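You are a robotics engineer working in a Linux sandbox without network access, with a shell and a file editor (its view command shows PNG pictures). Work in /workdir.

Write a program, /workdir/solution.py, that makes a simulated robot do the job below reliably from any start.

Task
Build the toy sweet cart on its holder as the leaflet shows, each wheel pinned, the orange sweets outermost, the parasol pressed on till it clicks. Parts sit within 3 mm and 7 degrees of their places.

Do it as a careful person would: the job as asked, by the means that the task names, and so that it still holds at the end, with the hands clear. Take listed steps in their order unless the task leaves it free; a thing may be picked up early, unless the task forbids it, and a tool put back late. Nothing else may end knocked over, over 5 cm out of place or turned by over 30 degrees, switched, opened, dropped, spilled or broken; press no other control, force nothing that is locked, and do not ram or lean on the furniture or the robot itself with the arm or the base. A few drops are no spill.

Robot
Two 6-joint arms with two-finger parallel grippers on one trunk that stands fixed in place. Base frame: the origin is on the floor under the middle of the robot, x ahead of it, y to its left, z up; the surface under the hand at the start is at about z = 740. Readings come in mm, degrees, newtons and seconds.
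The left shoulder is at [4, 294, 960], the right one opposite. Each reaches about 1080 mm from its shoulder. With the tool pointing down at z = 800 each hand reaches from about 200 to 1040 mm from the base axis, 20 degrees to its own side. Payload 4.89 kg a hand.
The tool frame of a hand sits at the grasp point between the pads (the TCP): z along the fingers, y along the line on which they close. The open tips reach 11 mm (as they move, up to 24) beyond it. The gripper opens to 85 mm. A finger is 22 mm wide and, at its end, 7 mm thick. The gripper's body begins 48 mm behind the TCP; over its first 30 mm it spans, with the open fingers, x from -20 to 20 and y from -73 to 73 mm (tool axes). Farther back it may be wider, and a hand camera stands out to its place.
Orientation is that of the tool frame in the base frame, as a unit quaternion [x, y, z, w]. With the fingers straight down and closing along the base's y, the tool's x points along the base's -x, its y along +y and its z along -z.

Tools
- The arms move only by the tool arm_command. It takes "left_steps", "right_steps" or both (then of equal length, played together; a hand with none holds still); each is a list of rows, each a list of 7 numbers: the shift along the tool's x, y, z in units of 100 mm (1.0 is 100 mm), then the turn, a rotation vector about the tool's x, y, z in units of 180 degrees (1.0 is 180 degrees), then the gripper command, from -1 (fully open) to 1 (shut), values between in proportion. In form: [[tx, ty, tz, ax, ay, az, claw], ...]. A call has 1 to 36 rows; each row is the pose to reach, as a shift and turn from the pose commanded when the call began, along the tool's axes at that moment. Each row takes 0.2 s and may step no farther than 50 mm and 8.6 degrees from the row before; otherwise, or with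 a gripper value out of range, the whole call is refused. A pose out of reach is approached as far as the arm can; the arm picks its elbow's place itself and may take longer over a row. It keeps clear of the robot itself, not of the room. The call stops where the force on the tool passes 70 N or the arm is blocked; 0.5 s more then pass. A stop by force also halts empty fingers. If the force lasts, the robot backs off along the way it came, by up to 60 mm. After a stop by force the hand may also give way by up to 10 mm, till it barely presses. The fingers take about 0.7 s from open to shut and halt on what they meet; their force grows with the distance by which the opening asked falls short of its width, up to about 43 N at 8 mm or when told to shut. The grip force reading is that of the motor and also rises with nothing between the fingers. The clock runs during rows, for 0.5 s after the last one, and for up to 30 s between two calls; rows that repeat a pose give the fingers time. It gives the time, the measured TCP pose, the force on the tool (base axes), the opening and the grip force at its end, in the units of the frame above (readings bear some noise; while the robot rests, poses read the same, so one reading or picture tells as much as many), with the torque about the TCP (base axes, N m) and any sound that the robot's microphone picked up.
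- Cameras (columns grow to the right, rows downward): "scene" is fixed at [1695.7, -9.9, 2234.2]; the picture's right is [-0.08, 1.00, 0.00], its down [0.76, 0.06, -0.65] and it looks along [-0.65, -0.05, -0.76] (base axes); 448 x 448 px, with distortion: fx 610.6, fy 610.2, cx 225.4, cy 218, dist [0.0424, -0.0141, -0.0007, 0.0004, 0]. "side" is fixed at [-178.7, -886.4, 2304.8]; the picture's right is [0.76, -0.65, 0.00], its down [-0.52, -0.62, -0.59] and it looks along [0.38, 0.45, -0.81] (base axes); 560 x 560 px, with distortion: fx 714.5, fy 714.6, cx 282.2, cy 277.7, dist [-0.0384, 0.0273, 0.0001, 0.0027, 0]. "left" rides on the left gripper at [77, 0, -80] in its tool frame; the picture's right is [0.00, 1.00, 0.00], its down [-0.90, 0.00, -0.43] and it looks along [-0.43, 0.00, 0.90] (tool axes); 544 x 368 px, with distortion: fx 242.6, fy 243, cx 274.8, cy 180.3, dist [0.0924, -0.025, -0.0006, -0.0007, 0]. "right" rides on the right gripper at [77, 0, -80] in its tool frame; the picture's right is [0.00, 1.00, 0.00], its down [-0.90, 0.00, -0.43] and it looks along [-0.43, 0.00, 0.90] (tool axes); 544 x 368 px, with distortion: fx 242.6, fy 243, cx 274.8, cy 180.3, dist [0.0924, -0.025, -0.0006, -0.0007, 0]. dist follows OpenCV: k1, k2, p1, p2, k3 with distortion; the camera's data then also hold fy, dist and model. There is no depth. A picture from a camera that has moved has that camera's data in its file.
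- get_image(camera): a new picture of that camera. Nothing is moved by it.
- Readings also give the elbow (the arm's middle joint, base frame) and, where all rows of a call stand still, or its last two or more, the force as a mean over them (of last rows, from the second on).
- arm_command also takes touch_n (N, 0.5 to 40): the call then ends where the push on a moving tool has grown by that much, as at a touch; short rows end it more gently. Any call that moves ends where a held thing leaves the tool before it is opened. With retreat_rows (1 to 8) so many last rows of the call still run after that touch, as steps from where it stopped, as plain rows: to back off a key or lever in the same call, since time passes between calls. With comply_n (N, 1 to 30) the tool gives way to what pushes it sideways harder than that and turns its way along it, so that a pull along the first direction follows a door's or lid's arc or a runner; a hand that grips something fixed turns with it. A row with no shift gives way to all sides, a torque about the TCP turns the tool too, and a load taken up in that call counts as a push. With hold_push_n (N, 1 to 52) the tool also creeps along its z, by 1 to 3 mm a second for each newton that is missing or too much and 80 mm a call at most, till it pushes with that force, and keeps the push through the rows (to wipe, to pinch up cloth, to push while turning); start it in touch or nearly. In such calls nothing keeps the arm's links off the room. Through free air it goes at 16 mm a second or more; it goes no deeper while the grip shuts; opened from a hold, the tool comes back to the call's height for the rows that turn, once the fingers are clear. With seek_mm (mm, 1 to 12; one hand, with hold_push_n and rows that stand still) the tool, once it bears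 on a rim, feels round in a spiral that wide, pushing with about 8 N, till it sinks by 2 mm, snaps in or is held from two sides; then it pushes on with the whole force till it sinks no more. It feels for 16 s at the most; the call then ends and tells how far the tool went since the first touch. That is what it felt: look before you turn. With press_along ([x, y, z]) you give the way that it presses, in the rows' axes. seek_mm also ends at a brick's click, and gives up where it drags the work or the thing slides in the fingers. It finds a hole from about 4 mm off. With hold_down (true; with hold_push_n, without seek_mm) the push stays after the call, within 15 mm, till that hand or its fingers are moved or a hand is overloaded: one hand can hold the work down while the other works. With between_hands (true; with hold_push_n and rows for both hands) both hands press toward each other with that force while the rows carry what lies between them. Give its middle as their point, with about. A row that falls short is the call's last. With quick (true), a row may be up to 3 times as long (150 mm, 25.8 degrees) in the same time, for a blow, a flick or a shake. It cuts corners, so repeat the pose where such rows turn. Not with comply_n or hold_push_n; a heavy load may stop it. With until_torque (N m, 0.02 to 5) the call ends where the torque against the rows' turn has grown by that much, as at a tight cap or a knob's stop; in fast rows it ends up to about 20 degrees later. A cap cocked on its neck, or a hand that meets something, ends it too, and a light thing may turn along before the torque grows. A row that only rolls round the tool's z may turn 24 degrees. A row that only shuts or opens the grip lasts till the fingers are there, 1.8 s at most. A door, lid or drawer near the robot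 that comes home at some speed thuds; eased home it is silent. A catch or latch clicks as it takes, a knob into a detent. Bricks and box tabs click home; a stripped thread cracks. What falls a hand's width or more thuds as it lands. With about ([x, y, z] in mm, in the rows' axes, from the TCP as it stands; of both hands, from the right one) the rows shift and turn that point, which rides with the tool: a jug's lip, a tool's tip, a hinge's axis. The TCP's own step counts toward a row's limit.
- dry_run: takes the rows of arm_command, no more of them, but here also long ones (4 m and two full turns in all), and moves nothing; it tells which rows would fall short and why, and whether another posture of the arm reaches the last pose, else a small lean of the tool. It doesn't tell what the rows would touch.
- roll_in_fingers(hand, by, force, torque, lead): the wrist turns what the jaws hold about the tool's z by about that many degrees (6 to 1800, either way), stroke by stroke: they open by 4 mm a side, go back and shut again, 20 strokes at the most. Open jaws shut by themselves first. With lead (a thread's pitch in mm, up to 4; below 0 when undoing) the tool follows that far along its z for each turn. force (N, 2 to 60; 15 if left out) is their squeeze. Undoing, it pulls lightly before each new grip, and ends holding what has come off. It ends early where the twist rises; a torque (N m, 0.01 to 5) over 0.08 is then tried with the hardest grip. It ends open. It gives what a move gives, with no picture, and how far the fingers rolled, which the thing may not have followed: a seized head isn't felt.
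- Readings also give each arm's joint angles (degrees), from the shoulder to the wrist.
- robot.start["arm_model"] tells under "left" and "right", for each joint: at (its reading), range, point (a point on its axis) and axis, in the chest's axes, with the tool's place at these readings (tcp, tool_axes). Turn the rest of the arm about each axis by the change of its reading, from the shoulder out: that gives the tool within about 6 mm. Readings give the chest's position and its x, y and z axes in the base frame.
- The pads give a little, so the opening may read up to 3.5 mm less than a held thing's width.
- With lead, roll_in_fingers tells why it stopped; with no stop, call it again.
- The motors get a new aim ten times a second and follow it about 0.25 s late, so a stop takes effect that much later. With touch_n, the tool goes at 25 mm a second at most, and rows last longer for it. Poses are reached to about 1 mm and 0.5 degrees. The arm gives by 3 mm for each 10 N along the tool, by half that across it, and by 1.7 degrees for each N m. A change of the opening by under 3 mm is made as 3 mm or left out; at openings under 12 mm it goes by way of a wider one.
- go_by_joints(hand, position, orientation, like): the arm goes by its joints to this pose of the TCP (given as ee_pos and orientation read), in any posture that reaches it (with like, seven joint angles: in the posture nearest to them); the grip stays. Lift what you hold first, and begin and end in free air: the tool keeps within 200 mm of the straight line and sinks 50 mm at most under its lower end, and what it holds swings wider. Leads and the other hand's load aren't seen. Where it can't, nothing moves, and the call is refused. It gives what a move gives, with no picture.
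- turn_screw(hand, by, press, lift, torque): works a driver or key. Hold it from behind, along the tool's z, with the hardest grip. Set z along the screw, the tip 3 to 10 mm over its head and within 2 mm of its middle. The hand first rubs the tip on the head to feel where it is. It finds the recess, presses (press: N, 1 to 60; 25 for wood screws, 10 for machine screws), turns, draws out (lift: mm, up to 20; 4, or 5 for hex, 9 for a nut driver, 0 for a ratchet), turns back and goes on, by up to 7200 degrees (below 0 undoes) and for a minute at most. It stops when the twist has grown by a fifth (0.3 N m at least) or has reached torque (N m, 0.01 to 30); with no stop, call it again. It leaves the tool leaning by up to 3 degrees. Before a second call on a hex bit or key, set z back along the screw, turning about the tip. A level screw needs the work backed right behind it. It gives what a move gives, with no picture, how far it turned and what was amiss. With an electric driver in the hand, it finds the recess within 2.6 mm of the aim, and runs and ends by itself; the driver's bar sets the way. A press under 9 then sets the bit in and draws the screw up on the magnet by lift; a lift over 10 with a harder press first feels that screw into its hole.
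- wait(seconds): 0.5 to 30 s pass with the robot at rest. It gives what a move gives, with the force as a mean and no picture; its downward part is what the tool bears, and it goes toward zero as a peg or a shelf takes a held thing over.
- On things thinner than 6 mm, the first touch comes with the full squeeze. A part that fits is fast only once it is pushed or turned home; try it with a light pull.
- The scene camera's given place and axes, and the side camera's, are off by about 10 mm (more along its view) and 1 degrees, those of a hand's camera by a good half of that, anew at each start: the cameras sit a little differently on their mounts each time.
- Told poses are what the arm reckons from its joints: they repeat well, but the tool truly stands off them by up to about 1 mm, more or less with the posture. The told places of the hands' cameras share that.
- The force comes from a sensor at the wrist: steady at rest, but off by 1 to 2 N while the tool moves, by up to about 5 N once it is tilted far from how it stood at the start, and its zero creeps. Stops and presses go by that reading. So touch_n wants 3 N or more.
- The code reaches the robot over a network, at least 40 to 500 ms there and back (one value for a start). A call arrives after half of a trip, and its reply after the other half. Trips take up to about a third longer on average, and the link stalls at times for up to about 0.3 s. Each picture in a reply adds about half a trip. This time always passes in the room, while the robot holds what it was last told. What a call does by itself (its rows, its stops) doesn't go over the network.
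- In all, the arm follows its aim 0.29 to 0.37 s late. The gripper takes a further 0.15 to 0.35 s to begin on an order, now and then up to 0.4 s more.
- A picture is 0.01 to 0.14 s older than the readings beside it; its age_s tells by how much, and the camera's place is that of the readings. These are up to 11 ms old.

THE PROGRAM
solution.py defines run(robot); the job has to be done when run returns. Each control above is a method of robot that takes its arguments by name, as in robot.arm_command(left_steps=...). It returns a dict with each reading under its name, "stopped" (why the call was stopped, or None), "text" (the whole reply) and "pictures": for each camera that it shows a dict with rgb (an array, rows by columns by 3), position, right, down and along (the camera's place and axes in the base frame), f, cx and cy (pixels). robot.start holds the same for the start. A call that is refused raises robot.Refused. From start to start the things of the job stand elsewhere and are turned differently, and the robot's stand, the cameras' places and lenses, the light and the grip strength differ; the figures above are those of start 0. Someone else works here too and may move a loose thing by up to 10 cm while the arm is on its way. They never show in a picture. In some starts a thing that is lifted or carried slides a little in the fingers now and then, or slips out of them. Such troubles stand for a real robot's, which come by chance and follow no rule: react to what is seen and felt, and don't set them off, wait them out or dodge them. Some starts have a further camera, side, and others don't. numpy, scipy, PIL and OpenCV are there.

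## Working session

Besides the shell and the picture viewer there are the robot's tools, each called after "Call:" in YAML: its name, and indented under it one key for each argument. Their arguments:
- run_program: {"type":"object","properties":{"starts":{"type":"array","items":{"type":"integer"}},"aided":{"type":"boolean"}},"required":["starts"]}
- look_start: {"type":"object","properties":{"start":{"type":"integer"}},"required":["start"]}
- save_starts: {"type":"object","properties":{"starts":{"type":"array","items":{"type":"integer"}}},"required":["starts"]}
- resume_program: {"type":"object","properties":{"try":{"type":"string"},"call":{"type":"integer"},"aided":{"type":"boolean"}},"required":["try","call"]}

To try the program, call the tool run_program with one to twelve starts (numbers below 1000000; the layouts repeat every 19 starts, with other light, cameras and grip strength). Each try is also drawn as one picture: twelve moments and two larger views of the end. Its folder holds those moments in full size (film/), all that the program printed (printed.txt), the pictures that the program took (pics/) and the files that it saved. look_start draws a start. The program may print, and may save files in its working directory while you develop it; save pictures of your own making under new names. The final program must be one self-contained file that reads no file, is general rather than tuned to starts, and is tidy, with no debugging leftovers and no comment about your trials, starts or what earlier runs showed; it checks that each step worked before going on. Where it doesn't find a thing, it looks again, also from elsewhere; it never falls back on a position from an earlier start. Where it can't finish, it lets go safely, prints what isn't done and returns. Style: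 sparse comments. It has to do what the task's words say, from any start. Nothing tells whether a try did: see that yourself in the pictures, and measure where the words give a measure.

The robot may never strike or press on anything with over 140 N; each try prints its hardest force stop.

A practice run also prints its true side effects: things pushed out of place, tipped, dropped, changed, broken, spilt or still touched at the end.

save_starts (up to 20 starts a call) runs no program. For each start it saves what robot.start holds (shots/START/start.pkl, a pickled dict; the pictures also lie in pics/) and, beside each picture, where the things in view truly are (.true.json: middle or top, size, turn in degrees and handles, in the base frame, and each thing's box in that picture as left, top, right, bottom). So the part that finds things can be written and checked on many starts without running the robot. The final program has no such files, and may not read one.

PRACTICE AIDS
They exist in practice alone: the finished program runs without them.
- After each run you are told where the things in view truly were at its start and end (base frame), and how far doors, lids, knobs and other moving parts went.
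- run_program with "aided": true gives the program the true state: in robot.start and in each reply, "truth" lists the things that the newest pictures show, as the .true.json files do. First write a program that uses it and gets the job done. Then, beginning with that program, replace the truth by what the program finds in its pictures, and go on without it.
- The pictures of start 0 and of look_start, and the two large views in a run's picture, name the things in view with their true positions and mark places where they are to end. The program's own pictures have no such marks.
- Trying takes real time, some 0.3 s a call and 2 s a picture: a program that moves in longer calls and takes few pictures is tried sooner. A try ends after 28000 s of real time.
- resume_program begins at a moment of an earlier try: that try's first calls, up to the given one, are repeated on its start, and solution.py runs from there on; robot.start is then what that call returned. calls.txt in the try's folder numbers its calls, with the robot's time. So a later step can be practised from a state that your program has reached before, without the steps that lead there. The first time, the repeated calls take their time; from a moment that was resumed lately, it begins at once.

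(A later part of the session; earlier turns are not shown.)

View /workdir/v/a.png

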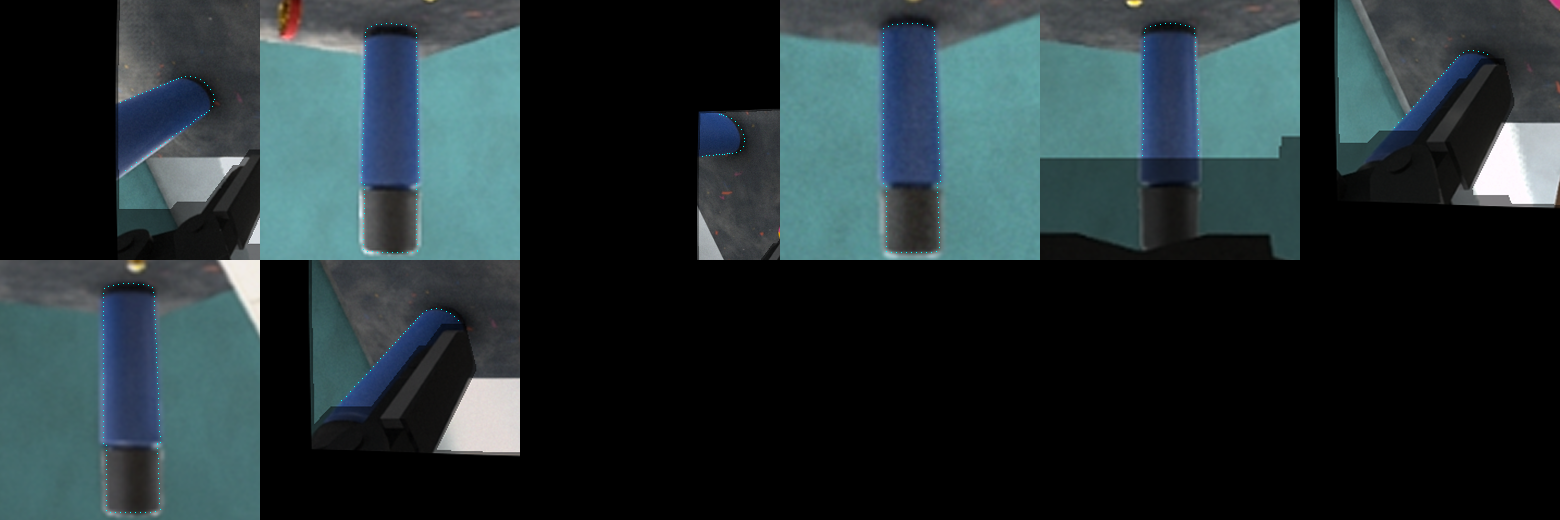

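```bash
cd /workdir; wc -l src/*.py dev/*.py; cat src/a_geometry.py src/b_hand.py
```

```text
  168 src/a_geometry.py
  153 src/b_hand.py
  232 src/c_sight.py
  144 src/d_models.py
  135 src/e_world.py
    7 dev/build.py
   25 dev/dims.py
   27 dev/draw.py
   33 dev/env.py
   37 dev/survey0.py
   10 dev/t_cal.py
   15 dev/t_find.py
  986 total
"""Builds the toy sweet cart: wheels, pins, short boards, sweets, long boards, pole, parasol.

Lengths are in mm. Poses are 4x4 matrices in the base frame unless a name says otherwise.
"""
import itertools

import cv2
import numpy as np
from scipy.optimize import least_squares
from scipy.spatial import ConvexHull, cKDTree
from scipy.spatial.transform import Rotation

X, Y, Z = np.eye(3)
inv = np.linalg.inv
norm = np.linalg.norm


# ---------------------------------------------------------------- geometry

def unit(v):
    v = np.asarray(v, float)
    return v / np.maximum(norm(v, axis=-1, keepdims=True), 1e-12)


def pose(position=(0, 0, 0), rotation=None):
    m = np.eye(4)
    m[:3, 3] = position
    if rotation is not None:
        m[:3, :3] = rotation
    return m


def shift(x=0.0, y=0.0, z=0.0):
    return pose((x, y, z))


def twist(d):
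    """Pose from a shift (mm) and a rotation vector (degrees)."""
    return pose(d[:3], cv2.Rodrigues(np.radians(np.asarray(d[3:6], float)))[0])


def untwist(m):
    return np.r_[m[:3, 3], Rotation.from_matrix(m[:3, :3]).as_rotvec(degrees=True)]


def turn(axis, degrees):
    return twist(np.r_[0, 0, 0, np.asarray(axis) * degrees])


def apply(m, points):
    return np.asarray(points, float) @ m[:3, :3].T + m[:3, 3]


def moved(m, offset):
    return pose(m[:3, 3] + offset, m[:3, :3])


def angle_between(a, b):
    return np.degrees(np.arccos(np.clip(unit(a) @ unit(b), -1, 1)))


def angle_of(m):
    return np.degrees(np.arccos(np.clip((np.trace(m[:3, :3]) - 1) / 2, -1, 1)))


def heading(v):
    return np.degrees(np.arctan2(v[1], v[0]))


def swing(a, b):
    """The least rotation that takes direction a to b."""
    axis = np.cross(a, b)
    if norm(axis) < 1e-9:
        axis = np.cross(a, X if abs(unit(a)[0]) < 0.9 else Y)
    return turn(unit(axis), angle_between(a, b))


def box(x0, x1, y0, y1, z0, z1):
    return np.array(list(itertools.product((x0, x1), (y0, y1), (z0, z1))), float)


def ring(radius, z=0.0, n=32):
    a = np.arange(n) * 2 * np.pi / n
    radius = radius * (1 + (np.pi / n) ** 2 / 3)
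    return np.c_[radius * np.cos(a), radius * np.sin(a), np.full(n, float(z))]


def lathe(*profile, n=24):
    return np.vstack([ring(r, z, n) for r, z in profile])


def rod(a, b, radius, n=10):
    a, b = np.asarray(a, float), np.asarray(b, float)
    return apply(moved(swing(Z, b - a), a), lathe((radius, 0), (radius, norm(b - a)), n=n))


def rectangle(x0, x1, y0, y1, z):
    return np.array([(x0, y0, z), (x1, y0, z), (x1, y1, z), (x0, y1, z)], float)


class Shape:
    """Convex painted solids, plus marks: closed outlines on them with a paint on their left."""

    def __init__(self, solids, marks=()):
        groups = [points for points, _ in list(solids) + list(marks)]
        ends = np.cumsum([len(g) for g in groups])
        spans = [np.arange(e - len(g), e) for g, e in zip(groups, ends)]
        self.points = np.vstack(groups)
        self.solids = spans[:len(solids)]
        self.paints = np.array([paint for _, paint in solids])
        self.marks = [(span, paint) for span, (_, paint) in zip(spans[len(solids):], marks)]
        self.hulls = [ConvexHull(points) for points, _ in solids]
        planes = [np.unique(h.equations.round(5), axis=0) for h in self.hulls]
        self.planes = np.vstack(planes)
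        self.first_plane = np.cumsum([0] + [len(p) for p in planes[:-1]])
        self.middle = (self.points.min(0) + self.points.max(0)) / 2
        self.radius = norm(self.points - self.middle, axis=1).max()
        cloud = np.random.default_rng(0).uniform(self.points.min(0), self.points.max(0), (1500, 3))
        self.core = cloud[self.distance(cloud) < -0.5][:300]
        self._skins = {}

    def entry(self, eye, targets):
        """For each ray and solid: where the ray enters (1 at its target), or inf."""
        slope = (targets - eye).astype(np.float32) @ self.planes[:, :3].T.astype(np.float32)
        height = (self.planes[:, :3] @ eye + self.planes[:, 3]).astype(np.float32)
        slope[np.abs(slope) < 1e-7] = 1e-7
        t = -height / slope
        enter = np.maximum.reduceat(np.where(slope < 0, t, 0), self.first_plane, axis=1)
        leave = np.minimum.reduceat(np.where(slope > 0, t, np.inf), self.first_plane, axis=1)
        return np.where(enter < leave, enter, np.inf)

    def distance(self, points):
        heights = points @ self.planes[:, :3].T + self.planes[:, 3]
        return np.maximum.reduceat(heights, self.first_plane, axis=1).min(1)

    def skin(self, spacing):
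        """Points that cover the surface."""
        if spacing not in self._skins:
            found = []
            for hull in self.hulls:
                for a, b, c in hull.points[hull.simplices]:
                    n = int(max(norm(b - a), norm(c - a), norm(c - b)) / spacing * 1.3) + 1
                    i, j = np.triu_indices(n + 1)
                    found.append(a + np.outer(i / n, b - a) + np.outer((n - j) / n, c - a))
            found = np.vstack(found)
            found = found[np.argsort(-norm(found - self.middle, axis=1))]
            self._skins[spacing] = found[np.unique(np.floor(found / spacing), axis=0, return_index=True)[1]]
        return self._skins[spacing]

    def outline(self, to_camera, view, spacing):
        """Samples along silhouettes and marks: end points, fractions, picture normals, paints."""
        q = apply(to_camera, self.points)
        uv = view.pixels(q)
        loops = [(span[cv2.convexHull(uv[span].astype(np.float32), returnPoints=False)[:, 0]], paint, k)
                 for k, (span, paint) in enumerate(zip(self.solids, self.paints)) if q[span, 2].min() > 15]
        loops += [(span[::-1], paint, -1) for span, paint in self.marks if q[span, 2].min() > 15]
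        if not loops:
            return None
        i = np.concatenate([loop for loop, _, _ in loops])
        j = np.concatenate([np.roll(loop, -1) for loop, _, _ in loops])
        paint, solid = (np.concatenate([np.full(len(loop[0]), loop[k]) for loop in loops]) for k in (1, 2))
        step = uv[j] - uv[i]
        length = np.minimum(norm(step, axis=1), 1500) + 1e-9
        total = np.cumsum(length)
        at = np.arange(spacing / 2, total[-1], spacing)
        k = np.searchsorted(total, at)
        t = 1 - (total[k] - at) / length[k]
        return i[k], j[k], t, unit(step[k] @ np.array([[0, -1], [1, 0]])), paint[k], solid[k]


# ---------------------------------------------------------------- the hands

TABLE = 740.0
WIDE = 85.0
MOUNT = pose((76.8, 0, -79.95), np.c_[Y, unit((-0.9026, 0, -0.4305)), unit((-0.4305, 0, 0.9026))])
DOWNWARD = pose(rotation=np.diag([-1.0, 1, -1]))


class Trouble(Exception):
    """A step did not go as it should."""


def fingertip(opening):
    """How far the tips reach beyond the TCP."""
    return np.sqrt(57 ** 2 - (opening / 2 - 6) ** 2) - 33


def gripper_boxes(opening):
    """Lower and upper corners in the tool frame; y is mirrored."""
    h, tip = opening / 2, fingertip(opening)
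    boxes = np.array([
        (-11, 11, h, h + 7, tip - 37, tip),
        (-7.5, 7.5, h, h + 12.5, tip - 37, tip - 8),
        (-13.5, 13.5, h, h + 18, tip - 50, tip - 36),
        (-20, 20, h, h + 33, tip - 58, tip - 45),
        (-20, 20, max(h - 25, 0), min(h + 45, 75), tip - 75, tip - 56),
        (-20, 20, 0, min(h + 62, 75), -100, -49),
        (-38, 38, 0, 38, -150, -85),
        (-57, -20, 0, 22, -122, -79),
        (20, 99, 0, 17, -114, -79)])
    return boxes[:, ::2], boxes[:, 1::2]


class Hand:
    def __init__(self, robot, name):
        self.robot, self.name = robot, name
        self.side = 1 if name == "left" else -1
        model = robot.start["arm_model"][name]
        points, axes = np.array(model["point"], float), np.array(model["axis"], float)
        self.base = np.array(robot.start["chest position"]) + points[0]
        self.upper = norm(np.cross(points[3] - points[1], axes[1]))
        self.fore = norm(np.cross(points[4] - points[3], axes[1]))
        self.offset = (points[5] - points[0]) @ axes[1]
        self.wrist = abs((points[6] - points[5]) @ axes[5])
        self.length = abs((model["tcp"] - points[5]) @ axes[6])
        self.limits = np.delete(np.array(model["range"], float), 2, axis=0)
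        self.limits[2, 0] = 15
        self.limits[4] = (18, 158)
        self.mount = MOUNT
        self.calibrated = False
        self.balance = None
        self.claw = -1.0
        self.held = None
        self.read(robot.start)

    def read(self, reply):
        self.reply = reply
        self.tool = pose(reply[self.name + "_ee_pos"],
                         Rotation.from_quat(reply[self.name + "_orientation"]).as_matrix())
        self.opening = float(np.clip(reply[self.name + "_opening"], 0, WIDE))
        self.force = np.array(reply[self.name + "_contact_force"], float)

    def posture(self, tool):
        """Joint angles and the chain of points from the wrist to the elbow, or None."""
        centre = tool[:3, 3] - self.length * tool[:3, 2] - self.base
        out = np.hypot(centre[0], centre[1])
        if out < abs(self.offset) + 90:
            return None
        yaw = np.arctan2(centre[1], centre[0]) - np.arcsin(self.offset / out)
        ahead, across = np.array([np.cos(yaw), np.sin(yaw), 0]), np.array([-np.sin(yaw), np.cos(yaw), 0])
        pitch = np.arctan2(-tool[:3, 2] @ ahead, -tool[2, 2])
        link = np.cos(pitch) * ahead - np.sin(pitch) * Z
        end = centre - self.wrist * link
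        r, h = end @ ahead, end[2]
        bend = (r * r + h * h - self.upper ** 2 - self.fore ** 2) / (2 * self.upper * self.fore)
        if abs(bend) > 1:
            return None
        bend = np.arccos(bend)
        lift = np.arctan2(r, h) - np.arctan2(self.fore * np.sin(bend), self.upper + self.fore * np.cos(bend))
        angles = np.degrees([-self.side * yaw, lift, bend, lift + bend - pitch,
                             np.arccos(np.clip(-self.side * tool[:3, 2] @ across, -1, 1)),
                             np.arctan2(-self.side * tool[:3, 1] @ link, -tool[:3, 0] @ link)])
        elbow = self.upper * (np.sin(lift) * ahead + np.cos(lift) * Z)
        chain = np.array([centre + 55 * tool[:3, 2], centre, end, end - self.offset * across, elbow])
        return angles, chain + self.base

    def reaches(self, tool, spare=4):
        found = self.posture(tool)
        return found is not None and bool((np.abs(found[0] - self.limits.mean(1))
                                           < np.ptp(self.limits, axis=1) / 2 - spare).all())

    def line(self, start, end, step=45.0, degrees=8.0):
        """Poses on a straight line, with the last joint turning evenly; None if out of reach."""
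        first, last = self.posture(start), self.posture(end)
        if first is None or last is None:
            return None
        lean = untwist(swing(start[:3, 2], end[:3, 2]))
        count = int(max(norm(end[:3, 3] - start[:3, 3]) / step, angle_of(inv(start) @ end) / degrees)) + 1
        while count < 150:
            poses = []
            for t in np.arange(1, count + 1) / count:
                p = pose(start[:3, 3] * (1 - t) + end[:3, 3] * t, (twist(lean * t) @ start)[:3, :3])
                found = self.posture(p)
                if found is None:
                    return None
                poses.append(p @ turn(Z, self.side * (found[0][5] - first[0][5] * (1 - t) - last[0][5] * t)))
            most = max(angle_of(inv(a) @ b) for a, b in zip([start] + poses, poses))
            if most <= degrees:
                return poses if all(self.reaches(p, spare=0) for p in poses) else None
            count = max(count + 1, int(count * most / degrees))
        return None

    def command(self, steps, **options):
        """Runs rows given as poses relative to the tool as it stands."""
        rows = [[*map(float, untwist(s) / (100, 100, 100, 180, 180, 180)), self.claw] for s in steps]
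        self.read(self.robot.arm_command(**{self.name + "_steps": rows}, **options))
        return self.reply["stopped"]

    def follow(self, poses, **options):
        poses = list(poses)
        while poses:
            steps = [inv(self.tool) @ p for p in poses[:34]]
            turned = [k for k, s in enumerate(steps) if angle_of(s) > 160]
            steps = steps[:turned[0]] if turned else steps
            poses = poses[len(steps):]
            stopped = self.command(steps if poses or options else steps + steps[-1:], **options)
            if stopped:
                return stopped
        return None

    def nudge(self, step, pace=20.0, **options):
        """A straight move, given in the tool's own frame."""
        d = untwist(step)
        count = int(max(norm(d[:3]) / pace, norm(d[3:]) / 6)) + 1
        return self.command([twist(d * k / count) for k in (*range(1, count + 1), count)], **options)

    def slide(self, offset, **options):
        """A straight move, given in the base frame."""
        return self.nudge(pose(self.tool[:3, :3].T @ offset), **options)

    def set_opening(self, opening):
        self.claw = float(np.clip(1 - 2 * opening / WIDE, -1, 1))

    def grip(self, opening):
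        self.set_opening(opening)
        self.command([pose()] * 2)

    def picture(self):
        view = View(self.robot.get_image(camera=self.name)["pictures"][self.name], self)
        self.tool = view.tool
        return view
```

```bash
cd /workdir; cat src/c_sight.py src/d_models.py
```

```text
# ---------------------------------------------------------------- pictures

# Hue band in degrees and saturation band.
BANDS = {
    "magenta": (-42, -14, 0.35, 1.0), "red": (-10, 7, 0.45, 1.0), "orange": (9, 22, 0.68, 1.0),
    "brown": (12, 31, 0.28, 0.9), "wood": (27, 52, 0.2, 0.64), "brass": (34, 60, 0.56, 1.0),
    "green": (90, 155, 0.35, 1.0), "blue": (203, 235, 0.42, 1.0)}


def ramp(x, zero, one):
    return np.clip((x - zero) / (one - zero), 0, 1)


def likeness(hsv, paint):
    """How well colours fit a paint, 0 to 1. Brightness is in units of the table's."""
    hue, saturation, value = hsv[..., 0], hsv[..., 1], hsv[..., 2]
    best = 0
    for name in paint.split("+"):
        if name == "white":
            like = ramp(saturation, 0.3, 0.2) * ramp(value, 1.15, 1.7)
        elif name == "plaster":
            like = ramp(saturation, 0.33, 0.23) * ramp(value, 0.5, 0.9)
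        elif name == "table":
            like = ramp(saturation, 0.35, 0.25) * ramp(value, 2.0, 1.6)
        else:
            low, high, pale, full = BANDS[name]
            off = np.abs((hue - (low + high) / 2 + 180) % 360 - 180) - (high - low) / 2
            like = (ramp(off, 4, -1) * ramp(saturation, pale - 0.1, pale + 0.02)
                    * ramp(saturation, full + 0.08, full) * ramp(value, 0.15, 0.35))
        best = np.maximum(best, like)
    return best


def to_hsv(rgb):
    return cv2.cvtColor(np.ascontiguousarray(rgb, np.float32), cv2.COLOR_RGB2HSV)


class View:
    """An undistorted, colour-balanced picture of a hand's camera."""

    def __init__(self, picture, hand):
        self.hand, self.opening = hand, hand.opening
        self.f, self.centre = picture["f"], np.array([picture["cx"], picture["cy"]])
        self.size = picture["rgb"].shape[1::-1]
        self.lens = np.array([[self.f, 0, self.centre[0]], [0, self.f, self.centre[1]], [0, 0, 1]])
        told = self.lens.copy()
        told[1, 1] = picture.get("fy", self.f)
        maps = cv2.initUndistortRectifyMap(told, np.array(picture.get("dist", [0.0] * 5)), None, self.lens,
                                           self.size, cv2.CV_32FC1)
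        rgb = cv2.remap(picture["rgb"], *maps, cv2.INTER_CUBIC).astype(np.float32)
        self.frame = cv2.erode(cv2.remap(np.ones(rgb.shape[:2], np.uint8), *maps, cv2.INTER_NEAREST),
                               np.ones((7, 7)), borderValue=0)
        u, _, v = np.linalg.svd(np.c_[picture["right"], picture["down"], picture["along"]])
        self.tool = pose(picture["position"], u @ v) @ inv(MOUNT)
        self.mask_fingers()
        grey = rgb[::3, ::3][self.free[::3, ::3]]
        grey = grey[np.ptp(grey, axis=1) < 0.35 * grey.max(1)]
        grey = grey[grey[:, 1] <= 1.8 * np.percentile(grey[:, 1], 25)] if len(grey) > 100 else np.full((1, 3), 60.0)
        grey = np.maximum(np.median(grey, axis=0), 5)
        if hand.balance is None:
            hand.balance = np.array([0.97, 1, 1.03]) * grey[1] / grey
        top = rgb.max(2, keepdims=True)
        glare = 1 + 0.7 * ramp(top, 200, 255)
        rgb = (rgb * hand.balance / grey[1]).astype(np.float32)
        top = rgb.max(2, keepdims=True)
        self.rgb = np.maximum(top - (top - rgb) * glare, 0)
        self.maps = {}

    @property
    def pose(self):
        return self.tool @ self.hand.mount

    def mask_fingers(self):
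        fingers = np.zeros(self.frame.shape, np.uint8)
        for low, high in list(zip(*gripper_boxes(self.opening + 1)))[:6]:
            for mirror in (1, -1):
                self.paint_over(fingers, apply(inv(self.hand.mount), box(*np.c_[low, high].ravel()) * (1, mirror, 1)))
        grown = 5 if self.hand.calibrated else 45
        self.free = self.frame > cv2.dilate(fingers, np.ones((grown, grown)))

    def paint_over(self, image, points):
        if points[:, 2].max() > 15:
            cv2.fillConvexPoly(image, cv2.convexHull(self.pixels(points).round().astype(np.int32)), 1)

    def pixels(self, points):
        return points[:, :2] / np.maximum(points[:, 2:], 5) * self.f + self.centre

    def shows(self, uv):
        ok = (uv > 0).all(1) & (uv < np.array(self.size) - 1).all(1)
        ok[ok] = self.free[uv[ok, 1].astype(int), uv[ok, 0].astype(int)]
        return ok

    def like(self, paint):
        if paint not in self.maps:
            hsv = to_hsv(cv2.GaussianBlur(self.rgb, (0, 0), 0.6))
            like = likeness(hsv, paint)
            if paint == "plaster":
                ground = cv2.morphologyEx(cv2.blur(hsv[..., 2], (7, 7)), cv2.MORPH_OPEN, np.ones((61, 61)))
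                like *= ramp(hsv[..., 2] / (ground + 0.05), 1.25, 1.7)
            self.maps[paint] = (like * 255).astype(np.uint8)
        return self.maps[paint] / np.float32(255)

    def sample(self, uv):
        uv = uv.astype(np.float32)
        return cv2.remap(self.rgb, uv[..., 0], uv[..., 1], cv2.INTER_LINEAR)

    def hiders(self, shape, place, others):
        """Those of the other things that may stand in front of this one."""
        eye = self.pose[:3, 3]
        to = apply(place, shape.middle) - eye
        found = []
        for other in others:
            past = other.centre - eye
            spread = np.arcsin(np.minimum([shape.radius / norm(to), other.shape.radius / norm(past)], 1)).sum()
            if norm(past) - other.shape.radius < norm(to) + shape.radius \
                    and angle_between(to, past) < np.degrees(spread):
                found.append(other)
        return found

    def share_seen(self, shape, place, others):
        points = apply(place, shape.core[:24])
        q = apply(inv(self.pose), points)
        ok = (q[:, 2] > 30) & self.shows(self.pixels(q))
        for other in self.hiders(shape, place, others) if ok.any() else ():
            back = inv(other.place)
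            ok &= ~(other.shape.entry(apply(back, self.pose[:3, 3]), apply(back, points)) < 1).any(1)
        return ok.mean()

    def edges(self, shape, place, reach, hiders=(), spacing=None):
        """Looks across the shape's outline for its edges.

        Returns points, their gradients (pixels per mm), the edges' offsets and their strengths.
        """
        camera = self.pose
        to_camera = inv(camera) @ place
        size = shape.radius / max(norm(apply(to_camera, shape.middle)), 30) * self.f
        outline = shape.outline(to_camera, self, spacing or float(np.clip(size / 14, 1.5, 4)))
        if outline is None:
            return None
        i, j, t, normal, paint, solid = outline
        points = shape.points[i] + (shape.points[j] - shape.points[i]) * t[:, None]
        q = apply(to_camera, points)
        uv = self.pixels(q)
        ok = self.shows(uv + 2 * normal) & self.shows(uv - 2 * normal)
        points, q, uv, normal, paint, solid = (a[ok] for a in (points, q, uv, normal, paint, solid))
        if len(q) < 4:
            return None
        beside = q + np.c_[normal, np.zeros(len(q))] * q[:, 2:] / self.f * (solid >= 0)[:, None]
        before = 1 - 1.2 / norm(q, axis=1)[:, None]
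        back = inv(to_camera)
        entry = shape.entry(back[:3, 3], apply(back, beside))
        hidden = (entry < before) | (np.isfinite(entry) & (shape.paints == paint[:, None]) & (solid >= 0)[:, None])
        ok = ~(hidden & (np.arange(entry.shape[1]) != solid[:, None])).any(1)
        for other in hiders:
            back = inv(other.place) @ camera
            if ok.any():
                ok[ok] = ~(other.shape.entry(back[:3, 3], apply(back, beside[ok])) < before[ok]).any(1)
        points, q, uv, normal, paint, solid = (a[ok] for a in (points, q, uv, normal, paint, solid))
        if len(q) < 4:
            return None
        steps = np.arange(-reach - 2, reach + 2.01, 0.5)
        line = uv[:, None] + steps[None, :, None] * normal[:, None]
        along = normal[:, None, ::-1] * (0.6, -0.6)
        colours = (self.sample(line + along) + self.sample(line - along)) / 2
        hsv, like = to_hsv(colours), np.zeros(colours.shape[:2])
        for name in set(paint):
            like[paint == name] = likeness(hsv[paint == name], name)
        metal = paint == "brass"
        colours[metal] *= 3 / (norm(colours[metal], axis=2, keepdims=True) + 1)
        slope = norm(colours[:, 4:] - colours[:, :-4], axis=2)
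        contrast = slope[:, 1:-1] / (norm(colours[:, 5:-1] + colours[:, 1:-5], axis=2) / 2 + 0.7)
        same = like[:, 6:] * (solid >= 0)[:, None] * np.where(
            (paint == "plaster")[:, None], 1.5 * ramp(hsv[:, 6:, 2] / (hsv[:, :-6, 2] + 0.01), 0.75, 1), 1)
        strength = (np.minimum(contrast / 0.22, 1) * np.maximum(like[:, :-6], like[:, 1:-5]) * (1 - 0.6 * same)
                    * (slope[:, 1:-1] >= slope[:, :-2]) * (slope[:, 1:-1] > slope[:, 2:]))
        steps = steps[3:-3]
        k = (strength * (1 + contrast) * np.exp(-0.7 * (steps / reach) ** 2)).argmax(1)
        n = np.arange(len(k))
        a, b, c = slope[n, k], slope[n, k + 1], slope[n, k + 2]
        offset = steps[k] + np.clip(0.25 * (a - c) / np.minimum(a - 2 * b + c, -1e-6), -0.25, 0.25)
        gradient = np.c_[normal, -(normal * q[:, :2]).sum(1) / q[:, 2]] * self.f / q[:, 2:]
        return apply(place, points), gradient @ camera[:3, :3].T, offset, strength[n, k]


class Fit:
    """The place of a shape that agrees best with some views.

    The shape may shift and turn about the axes of the frame by about the given spreads (mm, degrees).
    """

    def __init__(self, shape, place, views, spreads, reaches=(5, 3, 2, 1.5), frame=None, others=()):
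        self.shape, self.start, self.place = shape, place, place
        self.frame = pose(apply(place, shape.middle)) if frame is None else frame
        self.prior = np.diag(1 / np.square(np.array(spreads, float)))
        self.change = np.zeros(6)
        self.views = [(v, v.hiders(shape, place, others)) for v in views]
        self.refine(reaches)

    def refine(self, reaches):
        for reach in reaches:
            rows, offsets, weights, good, seen = [np.zeros((0, 6))], [[]], [[]], [], []
            for view, hiders in self.views:
                found = view.edges(self.shape, self.place, reach, hiders)
                if found is None:
                    continue
                points, gradient, offset, strength = found
                points, gradient = apply(inv(self.frame), points) - self.change[:3], gradient @ self.frame[:3, :3]
                rows.append(np.c_[gradient, np.radians(np.cross(points, gradient))])
                offsets.append(offset)
                weights.append(strength * min(1, 60 / len(offset)))
                good.append((np.minimum(strength * 1.5, 1) * ramp(np.abs(offset), 1.8, 0.9)).sum())
                seen.append(len(offset))
            rows, offsets, weights = np.vstack(rows), np.concatenate(offsets), np.concatenate(weights)
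            step, scale = np.zeros(6), max(reach / 3, 0.5)
            for widen in (3, 1.5, 1, 1):
                w = weights / (1 + ((offsets - rows @ step) / (scale * widen)) ** 2) / scale ** 2
                self.information = (rows.T * w) @ rows
                step = np.linalg.solve(self.information + self.prior, rows.T @ (w * offsets) - self.prior @ self.change)
            self.change += step
            self.place = self.frame @ twist(self.change) @ inv(self.frame) @ self.start
            self.seen = sum(seen)
            self.score = sum(good) / (self.seen + 5)
        return self


def view_pose(target, distance, azimuth, elevation):
    """A tool pose from which the camera sees the target ahead, clear of the fingers."""
    tool = turn(Z, azimuth) @ turn(Y, elevation - 76) @ DOWNWARD
    ray = turn(Z, azimuth)[:3, :3] @ (np.cos(np.radians(elevation)), 0, -np.sin(np.radians(elevation)))
    return moved(tool, target - distance * ray - (tool @ MOUNT)[:3, 3])


# ---------------------------------------------------------------- the things

DECK = 78.9
AXLE = (58.0, 55.0)
PIN_HOLE = 85.5


def hole(radius, x, y, z, n=24):
    return ring(radius, z, n)[::-1] + (x, y, 0)


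def slot(x, y, half_x, half_y, z):
    return rectangle(x - half_x, x + half_x, y - half_y, y + half_y, z)[::-1]


def chassis_shape():
    solids = [(box(-102, 102, -46, 46, 66, DECK), "brown"), (lathe((11.5, DECK), (11.5, 93)), "brass"),
              (box(-48, 48, -36, 36, 0, 66), "wood"), (rod((131, -32, 85), (131, 32, 85), 3), "brass"),
              (box(-8, 8, -54, 54, 0, 5), "table+white")]
    marks = [(rectangle(-102, 102, -46, 46, DECK), "brown")]
    for s in (-1, 1):
        x = s * AXLE[0]
        solids += [(box(x - 8.7, x + 8.7, -55, 55, 46, 66), "brown"),
                   (rod((102, s * 32, 72), (131, s * 32, 85), 3), "brass")]
        marks += [(slot(0, s * 37, 74.75, 5.1, DECK), "brown"), (slot(s * 92, 0, 5.1, 28.7, DECK), "brown"),
                  (hole(12.6, s * 30, 0, DECK), "brown"), (hole(12.6, s * 64, 0, DECK), "brown")]
        for side in (-1, 1):
            axle = shift(x, 0, AXLE[1]) @ turn(X, -90 * side)
            solids.append((apply(axle, lathe((6, 55), (6, 93), (4, 96), n=16)), "wood"))
            mouth = hole(2.5, 0, 0, 0, 12)
            mouth[:, 2] = np.sqrt(36 - mouth[:, 0] ** 2)
            marks.append((mouth + (x, side * PIN_HOLE, AXLE[1]), "wood"))
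    return Shape(solids, marks)


def board_shape(scallops, length, paint):
    solids, marks = [], []
    u = np.linspace(-1, 1, 7)
    half = length / scallops / 2
    profile = np.r_[np.c_[u * half, 32.2 - 3 * u ** 2], [(-half, 0), (half, 0)]]
    for x in np.arange(1 - scallops, scallops, 2) * half:
        solids.append((np.vstack([np.insert(profile + (x, 0), 1, y, axis=1) for y in (-4.5, 4.5)]), paint))
        marks += [(apply(shift(x, s * 4.5, 22) @ turn(X, -90 * s), ring(3.55, 0, 10)), "brass") for s in (-1, 1)]
    return Shape(solids, marks)


def sweet_shape(paint):
    bulb = lathe((11.6, 7), (14.35, 11), (15.1, 16), (14.4, 21), (11.35, 28), (5, 35), n=20)
    return Shape([(lathe((11.55, 0), (11.55, 7), n=20), "plaster"), (bulb, paint),
                  (lathe((5, 35), (1, 42.5), n=10), paint)])


def rack_shape(half_x, half_y, top, cuts):
    return Shape([(box(-half_x, half_x, -half_y, half_y, 0, top), "wood")],
                 [(loop, "wood") for loop in [rectangle(-half_x, half_x, -half_y, half_y, top)] + cuts])


class Rest:
    """A way to lie on the table, with a level section by which it is looked for."""

    def __init__(self, shape, place, height, paint, period):
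        self.place, self.height, self.paint, self.period = place, height, paint, period
        self.yaws = np.arange(0, period, np.clip(300 / shape.radius, 3, 20)) if period else np.zeros(1)
        step = np.clip(shape.radius / 30, 1, 3)
        span = np.arange(-2 * shape.radius, 2 * shape.radius, step)
        xy = np.stack(np.meshgrid(span, span), -1).reshape(-1, 2)
        depth = shape.distance(apply(inv(place), np.c_[xy, np.full(len(xy), height)]))
        inside = xy[depth < -0.4]
        gap = cKDTree(inside).query(xy, distance_upper_bound=20)[0]
        outside = xy[(gap > 4) & (gap < min(8 + shape.radius / 12, 18))]
        self.middle = inside[norm(inside - inside.mean(0), axis=1).argmin()]
        self.inside, self.outside = (np.random.default_rng(0).permutation(p)[:100] - self.middle
                                     for p in (inside, outside))


class Kind:
    def __init__(self, name, count, shape, rests, round_=False):
        self.name, self.count, self.shape, self.round = name, count, shape, round_
        self.rests = [Rest(shape, *rest) for rest in rests]


class Thing:
    def __init__(self, kind, place):
        self.kind, self.shape, self.place = kind, kind.shape, place

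    @property
    def centre(self):
        return apply(self.place, self.shape.middle)


def lying(height, tilt=90):
    return shift(z=height) @ turn(Y, -tilt)


def board_kind(name, scallops, length, paint):
    return Kind(name, 2, board_shape(scallops, length, paint),
                [(pose(), 26, paint, 180), (shift(z=4.5) @ turn(X, 90), 7, paint + "+brass", 360)])


def sweet_kind(name, paint):
    return Kind(name, 2, sweet_shape(paint), [(pose(), 24, paint, 0), (lying(15.1), 20, paint, 360)], True)


CHASSIS = Kind("chassis", 1, chassis_shape(), [(pose(), DECK - 1, "brown+brass", 180)])
LEAFLET = Kind("leaflet", 1, Shape([(apply(turn(Y, 30), box(0, 2, -210, 210, 1, 305)), "white"),
                                    (box(0, 195, -210, 210, 0, 2), "white")]), [(pose(), 1, "white", 360)])
BOTTLE = Kind("bottle", 1, Shape([(lathe((36, 0), (36, 195)), "blue"), (lathe((34, 195), (34, 255)), "table")]),
              [(pose(), 30, "blue", 0)], True)
PAINT_BOX = Kind("paint box", 1, Shape([(box(-67, 67, -82, 82, 0, 14), "white")]),
                 [(pose(), 10, "white+red+orange+brass+green+blue", 180)])
SMALL_RACK = Kind("small rack", 2, rack_shape(34, 72, 23, [slot(0, y, 23.5, 6.7, 23) for y in (-5, 48)]
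                                              + [hole(2.5, x, -52, 23, 8) for x in (-19, 19)]),
                  [(pose(), 14, "wood", 360)])
BIG_RACK = Kind("big rack", 1, rack_shape(60, 85, 16, [slot(x, 0, 5.1, 74.75, 16) for x in (0, 45)]
                                          + [slot(-45, y, 5.1, 28.7, 16) for y in (-44, 44)]),
                [(pose(), 10, "wood+green+blue", 360)])
BLOCK = Kind("block", 1, rack_shape(28, 28, 29, []), [(pose(), 16, "wood", 90)])
WHEEL = Kind("wheel", 4, Shape([(lathe((28, -6), (28, 6), n=36), "red"), (lathe((11, -11), (11, 11), n=16), "brass")],
                               [(ring(23, 6)[::-1], "red"), (ring(23, -6), "red")]),
             [(lying(28), 50, "red", 180), (shift(z=11), 15, "red+brass+blue", 0)], True)
PIN = Kind("pin", 4, Shape([(lathe((6, 0), (6, 16), (4.3, 18), n=16), "brass"), (lathe((0.8, -14), (2, -10), (2, 0), n=8), "brass")]),
           [(lying(6), 6, "brass", 360), (shift(z=18) @ turn(X, 180), 12, "brass", 0)], True)
SHORT = board_kind("short board", 3, 56, "blue")
LONG = board_kind("long board", 8, 148, "green")
ORANGE, WHITE = sweet_kind("orange sweet", "orange"), sweet_kind("white sweet", "plaster")
POLE_LENGTH = 112.0
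POLE = Kind("pole", 1, Shape([(lathe((6, 0), (6, POLE_LENGTH), n=16), "wood+brown"),
                              (lathe((3.6, POLE_LENGTH), (3.6, POLE_LENGTH + 8), n=12), "wood+brown")]),
            [(lying(6), 6, "wood", 360)], True)
PARASOL = Kind("parasol", 1, Shape([(lathe((50, 0), (50, 2), (9, 22), n=40), "magenta+brass+white"),
                                    (lathe((7.8, 22), (7.8, 36.4), (1.5, 42), n=16), "brass")]),
               [(pose(), 5, "magenta+brass", 0)], True)
FIXTURES = (LEAFLET, BOTTLE, PAINT_BOX, BIG_RACK, SMALL_RACK, BLOCK)
PARTS = (PARASOL, POLE, WHEEL, LONG, SHORT, ORANGE, WHITE, PIN)

# Where a part may stand in a rack.
NESTS = {
    (SMALL_RACK, WHEEL): [shift(0, y, 38) @ turn(Z, 90) @ lying(0) for y in (-5, 48)],
    (SMALL_RACK, PIN): [shift(x, -52, 23) for x in (-19, 19)],
    (BIG_RACK, LONG): [shift(x, 0, 9) @ turn(Z, 90) for x in (0, 45)],
    (BIG_RACK, SHORT): [shift(-45, y, 9) @ turn(Z, 90) for y in (-44, 44)],
    (BLOCK, POLE): [shift(z=8)]}
```

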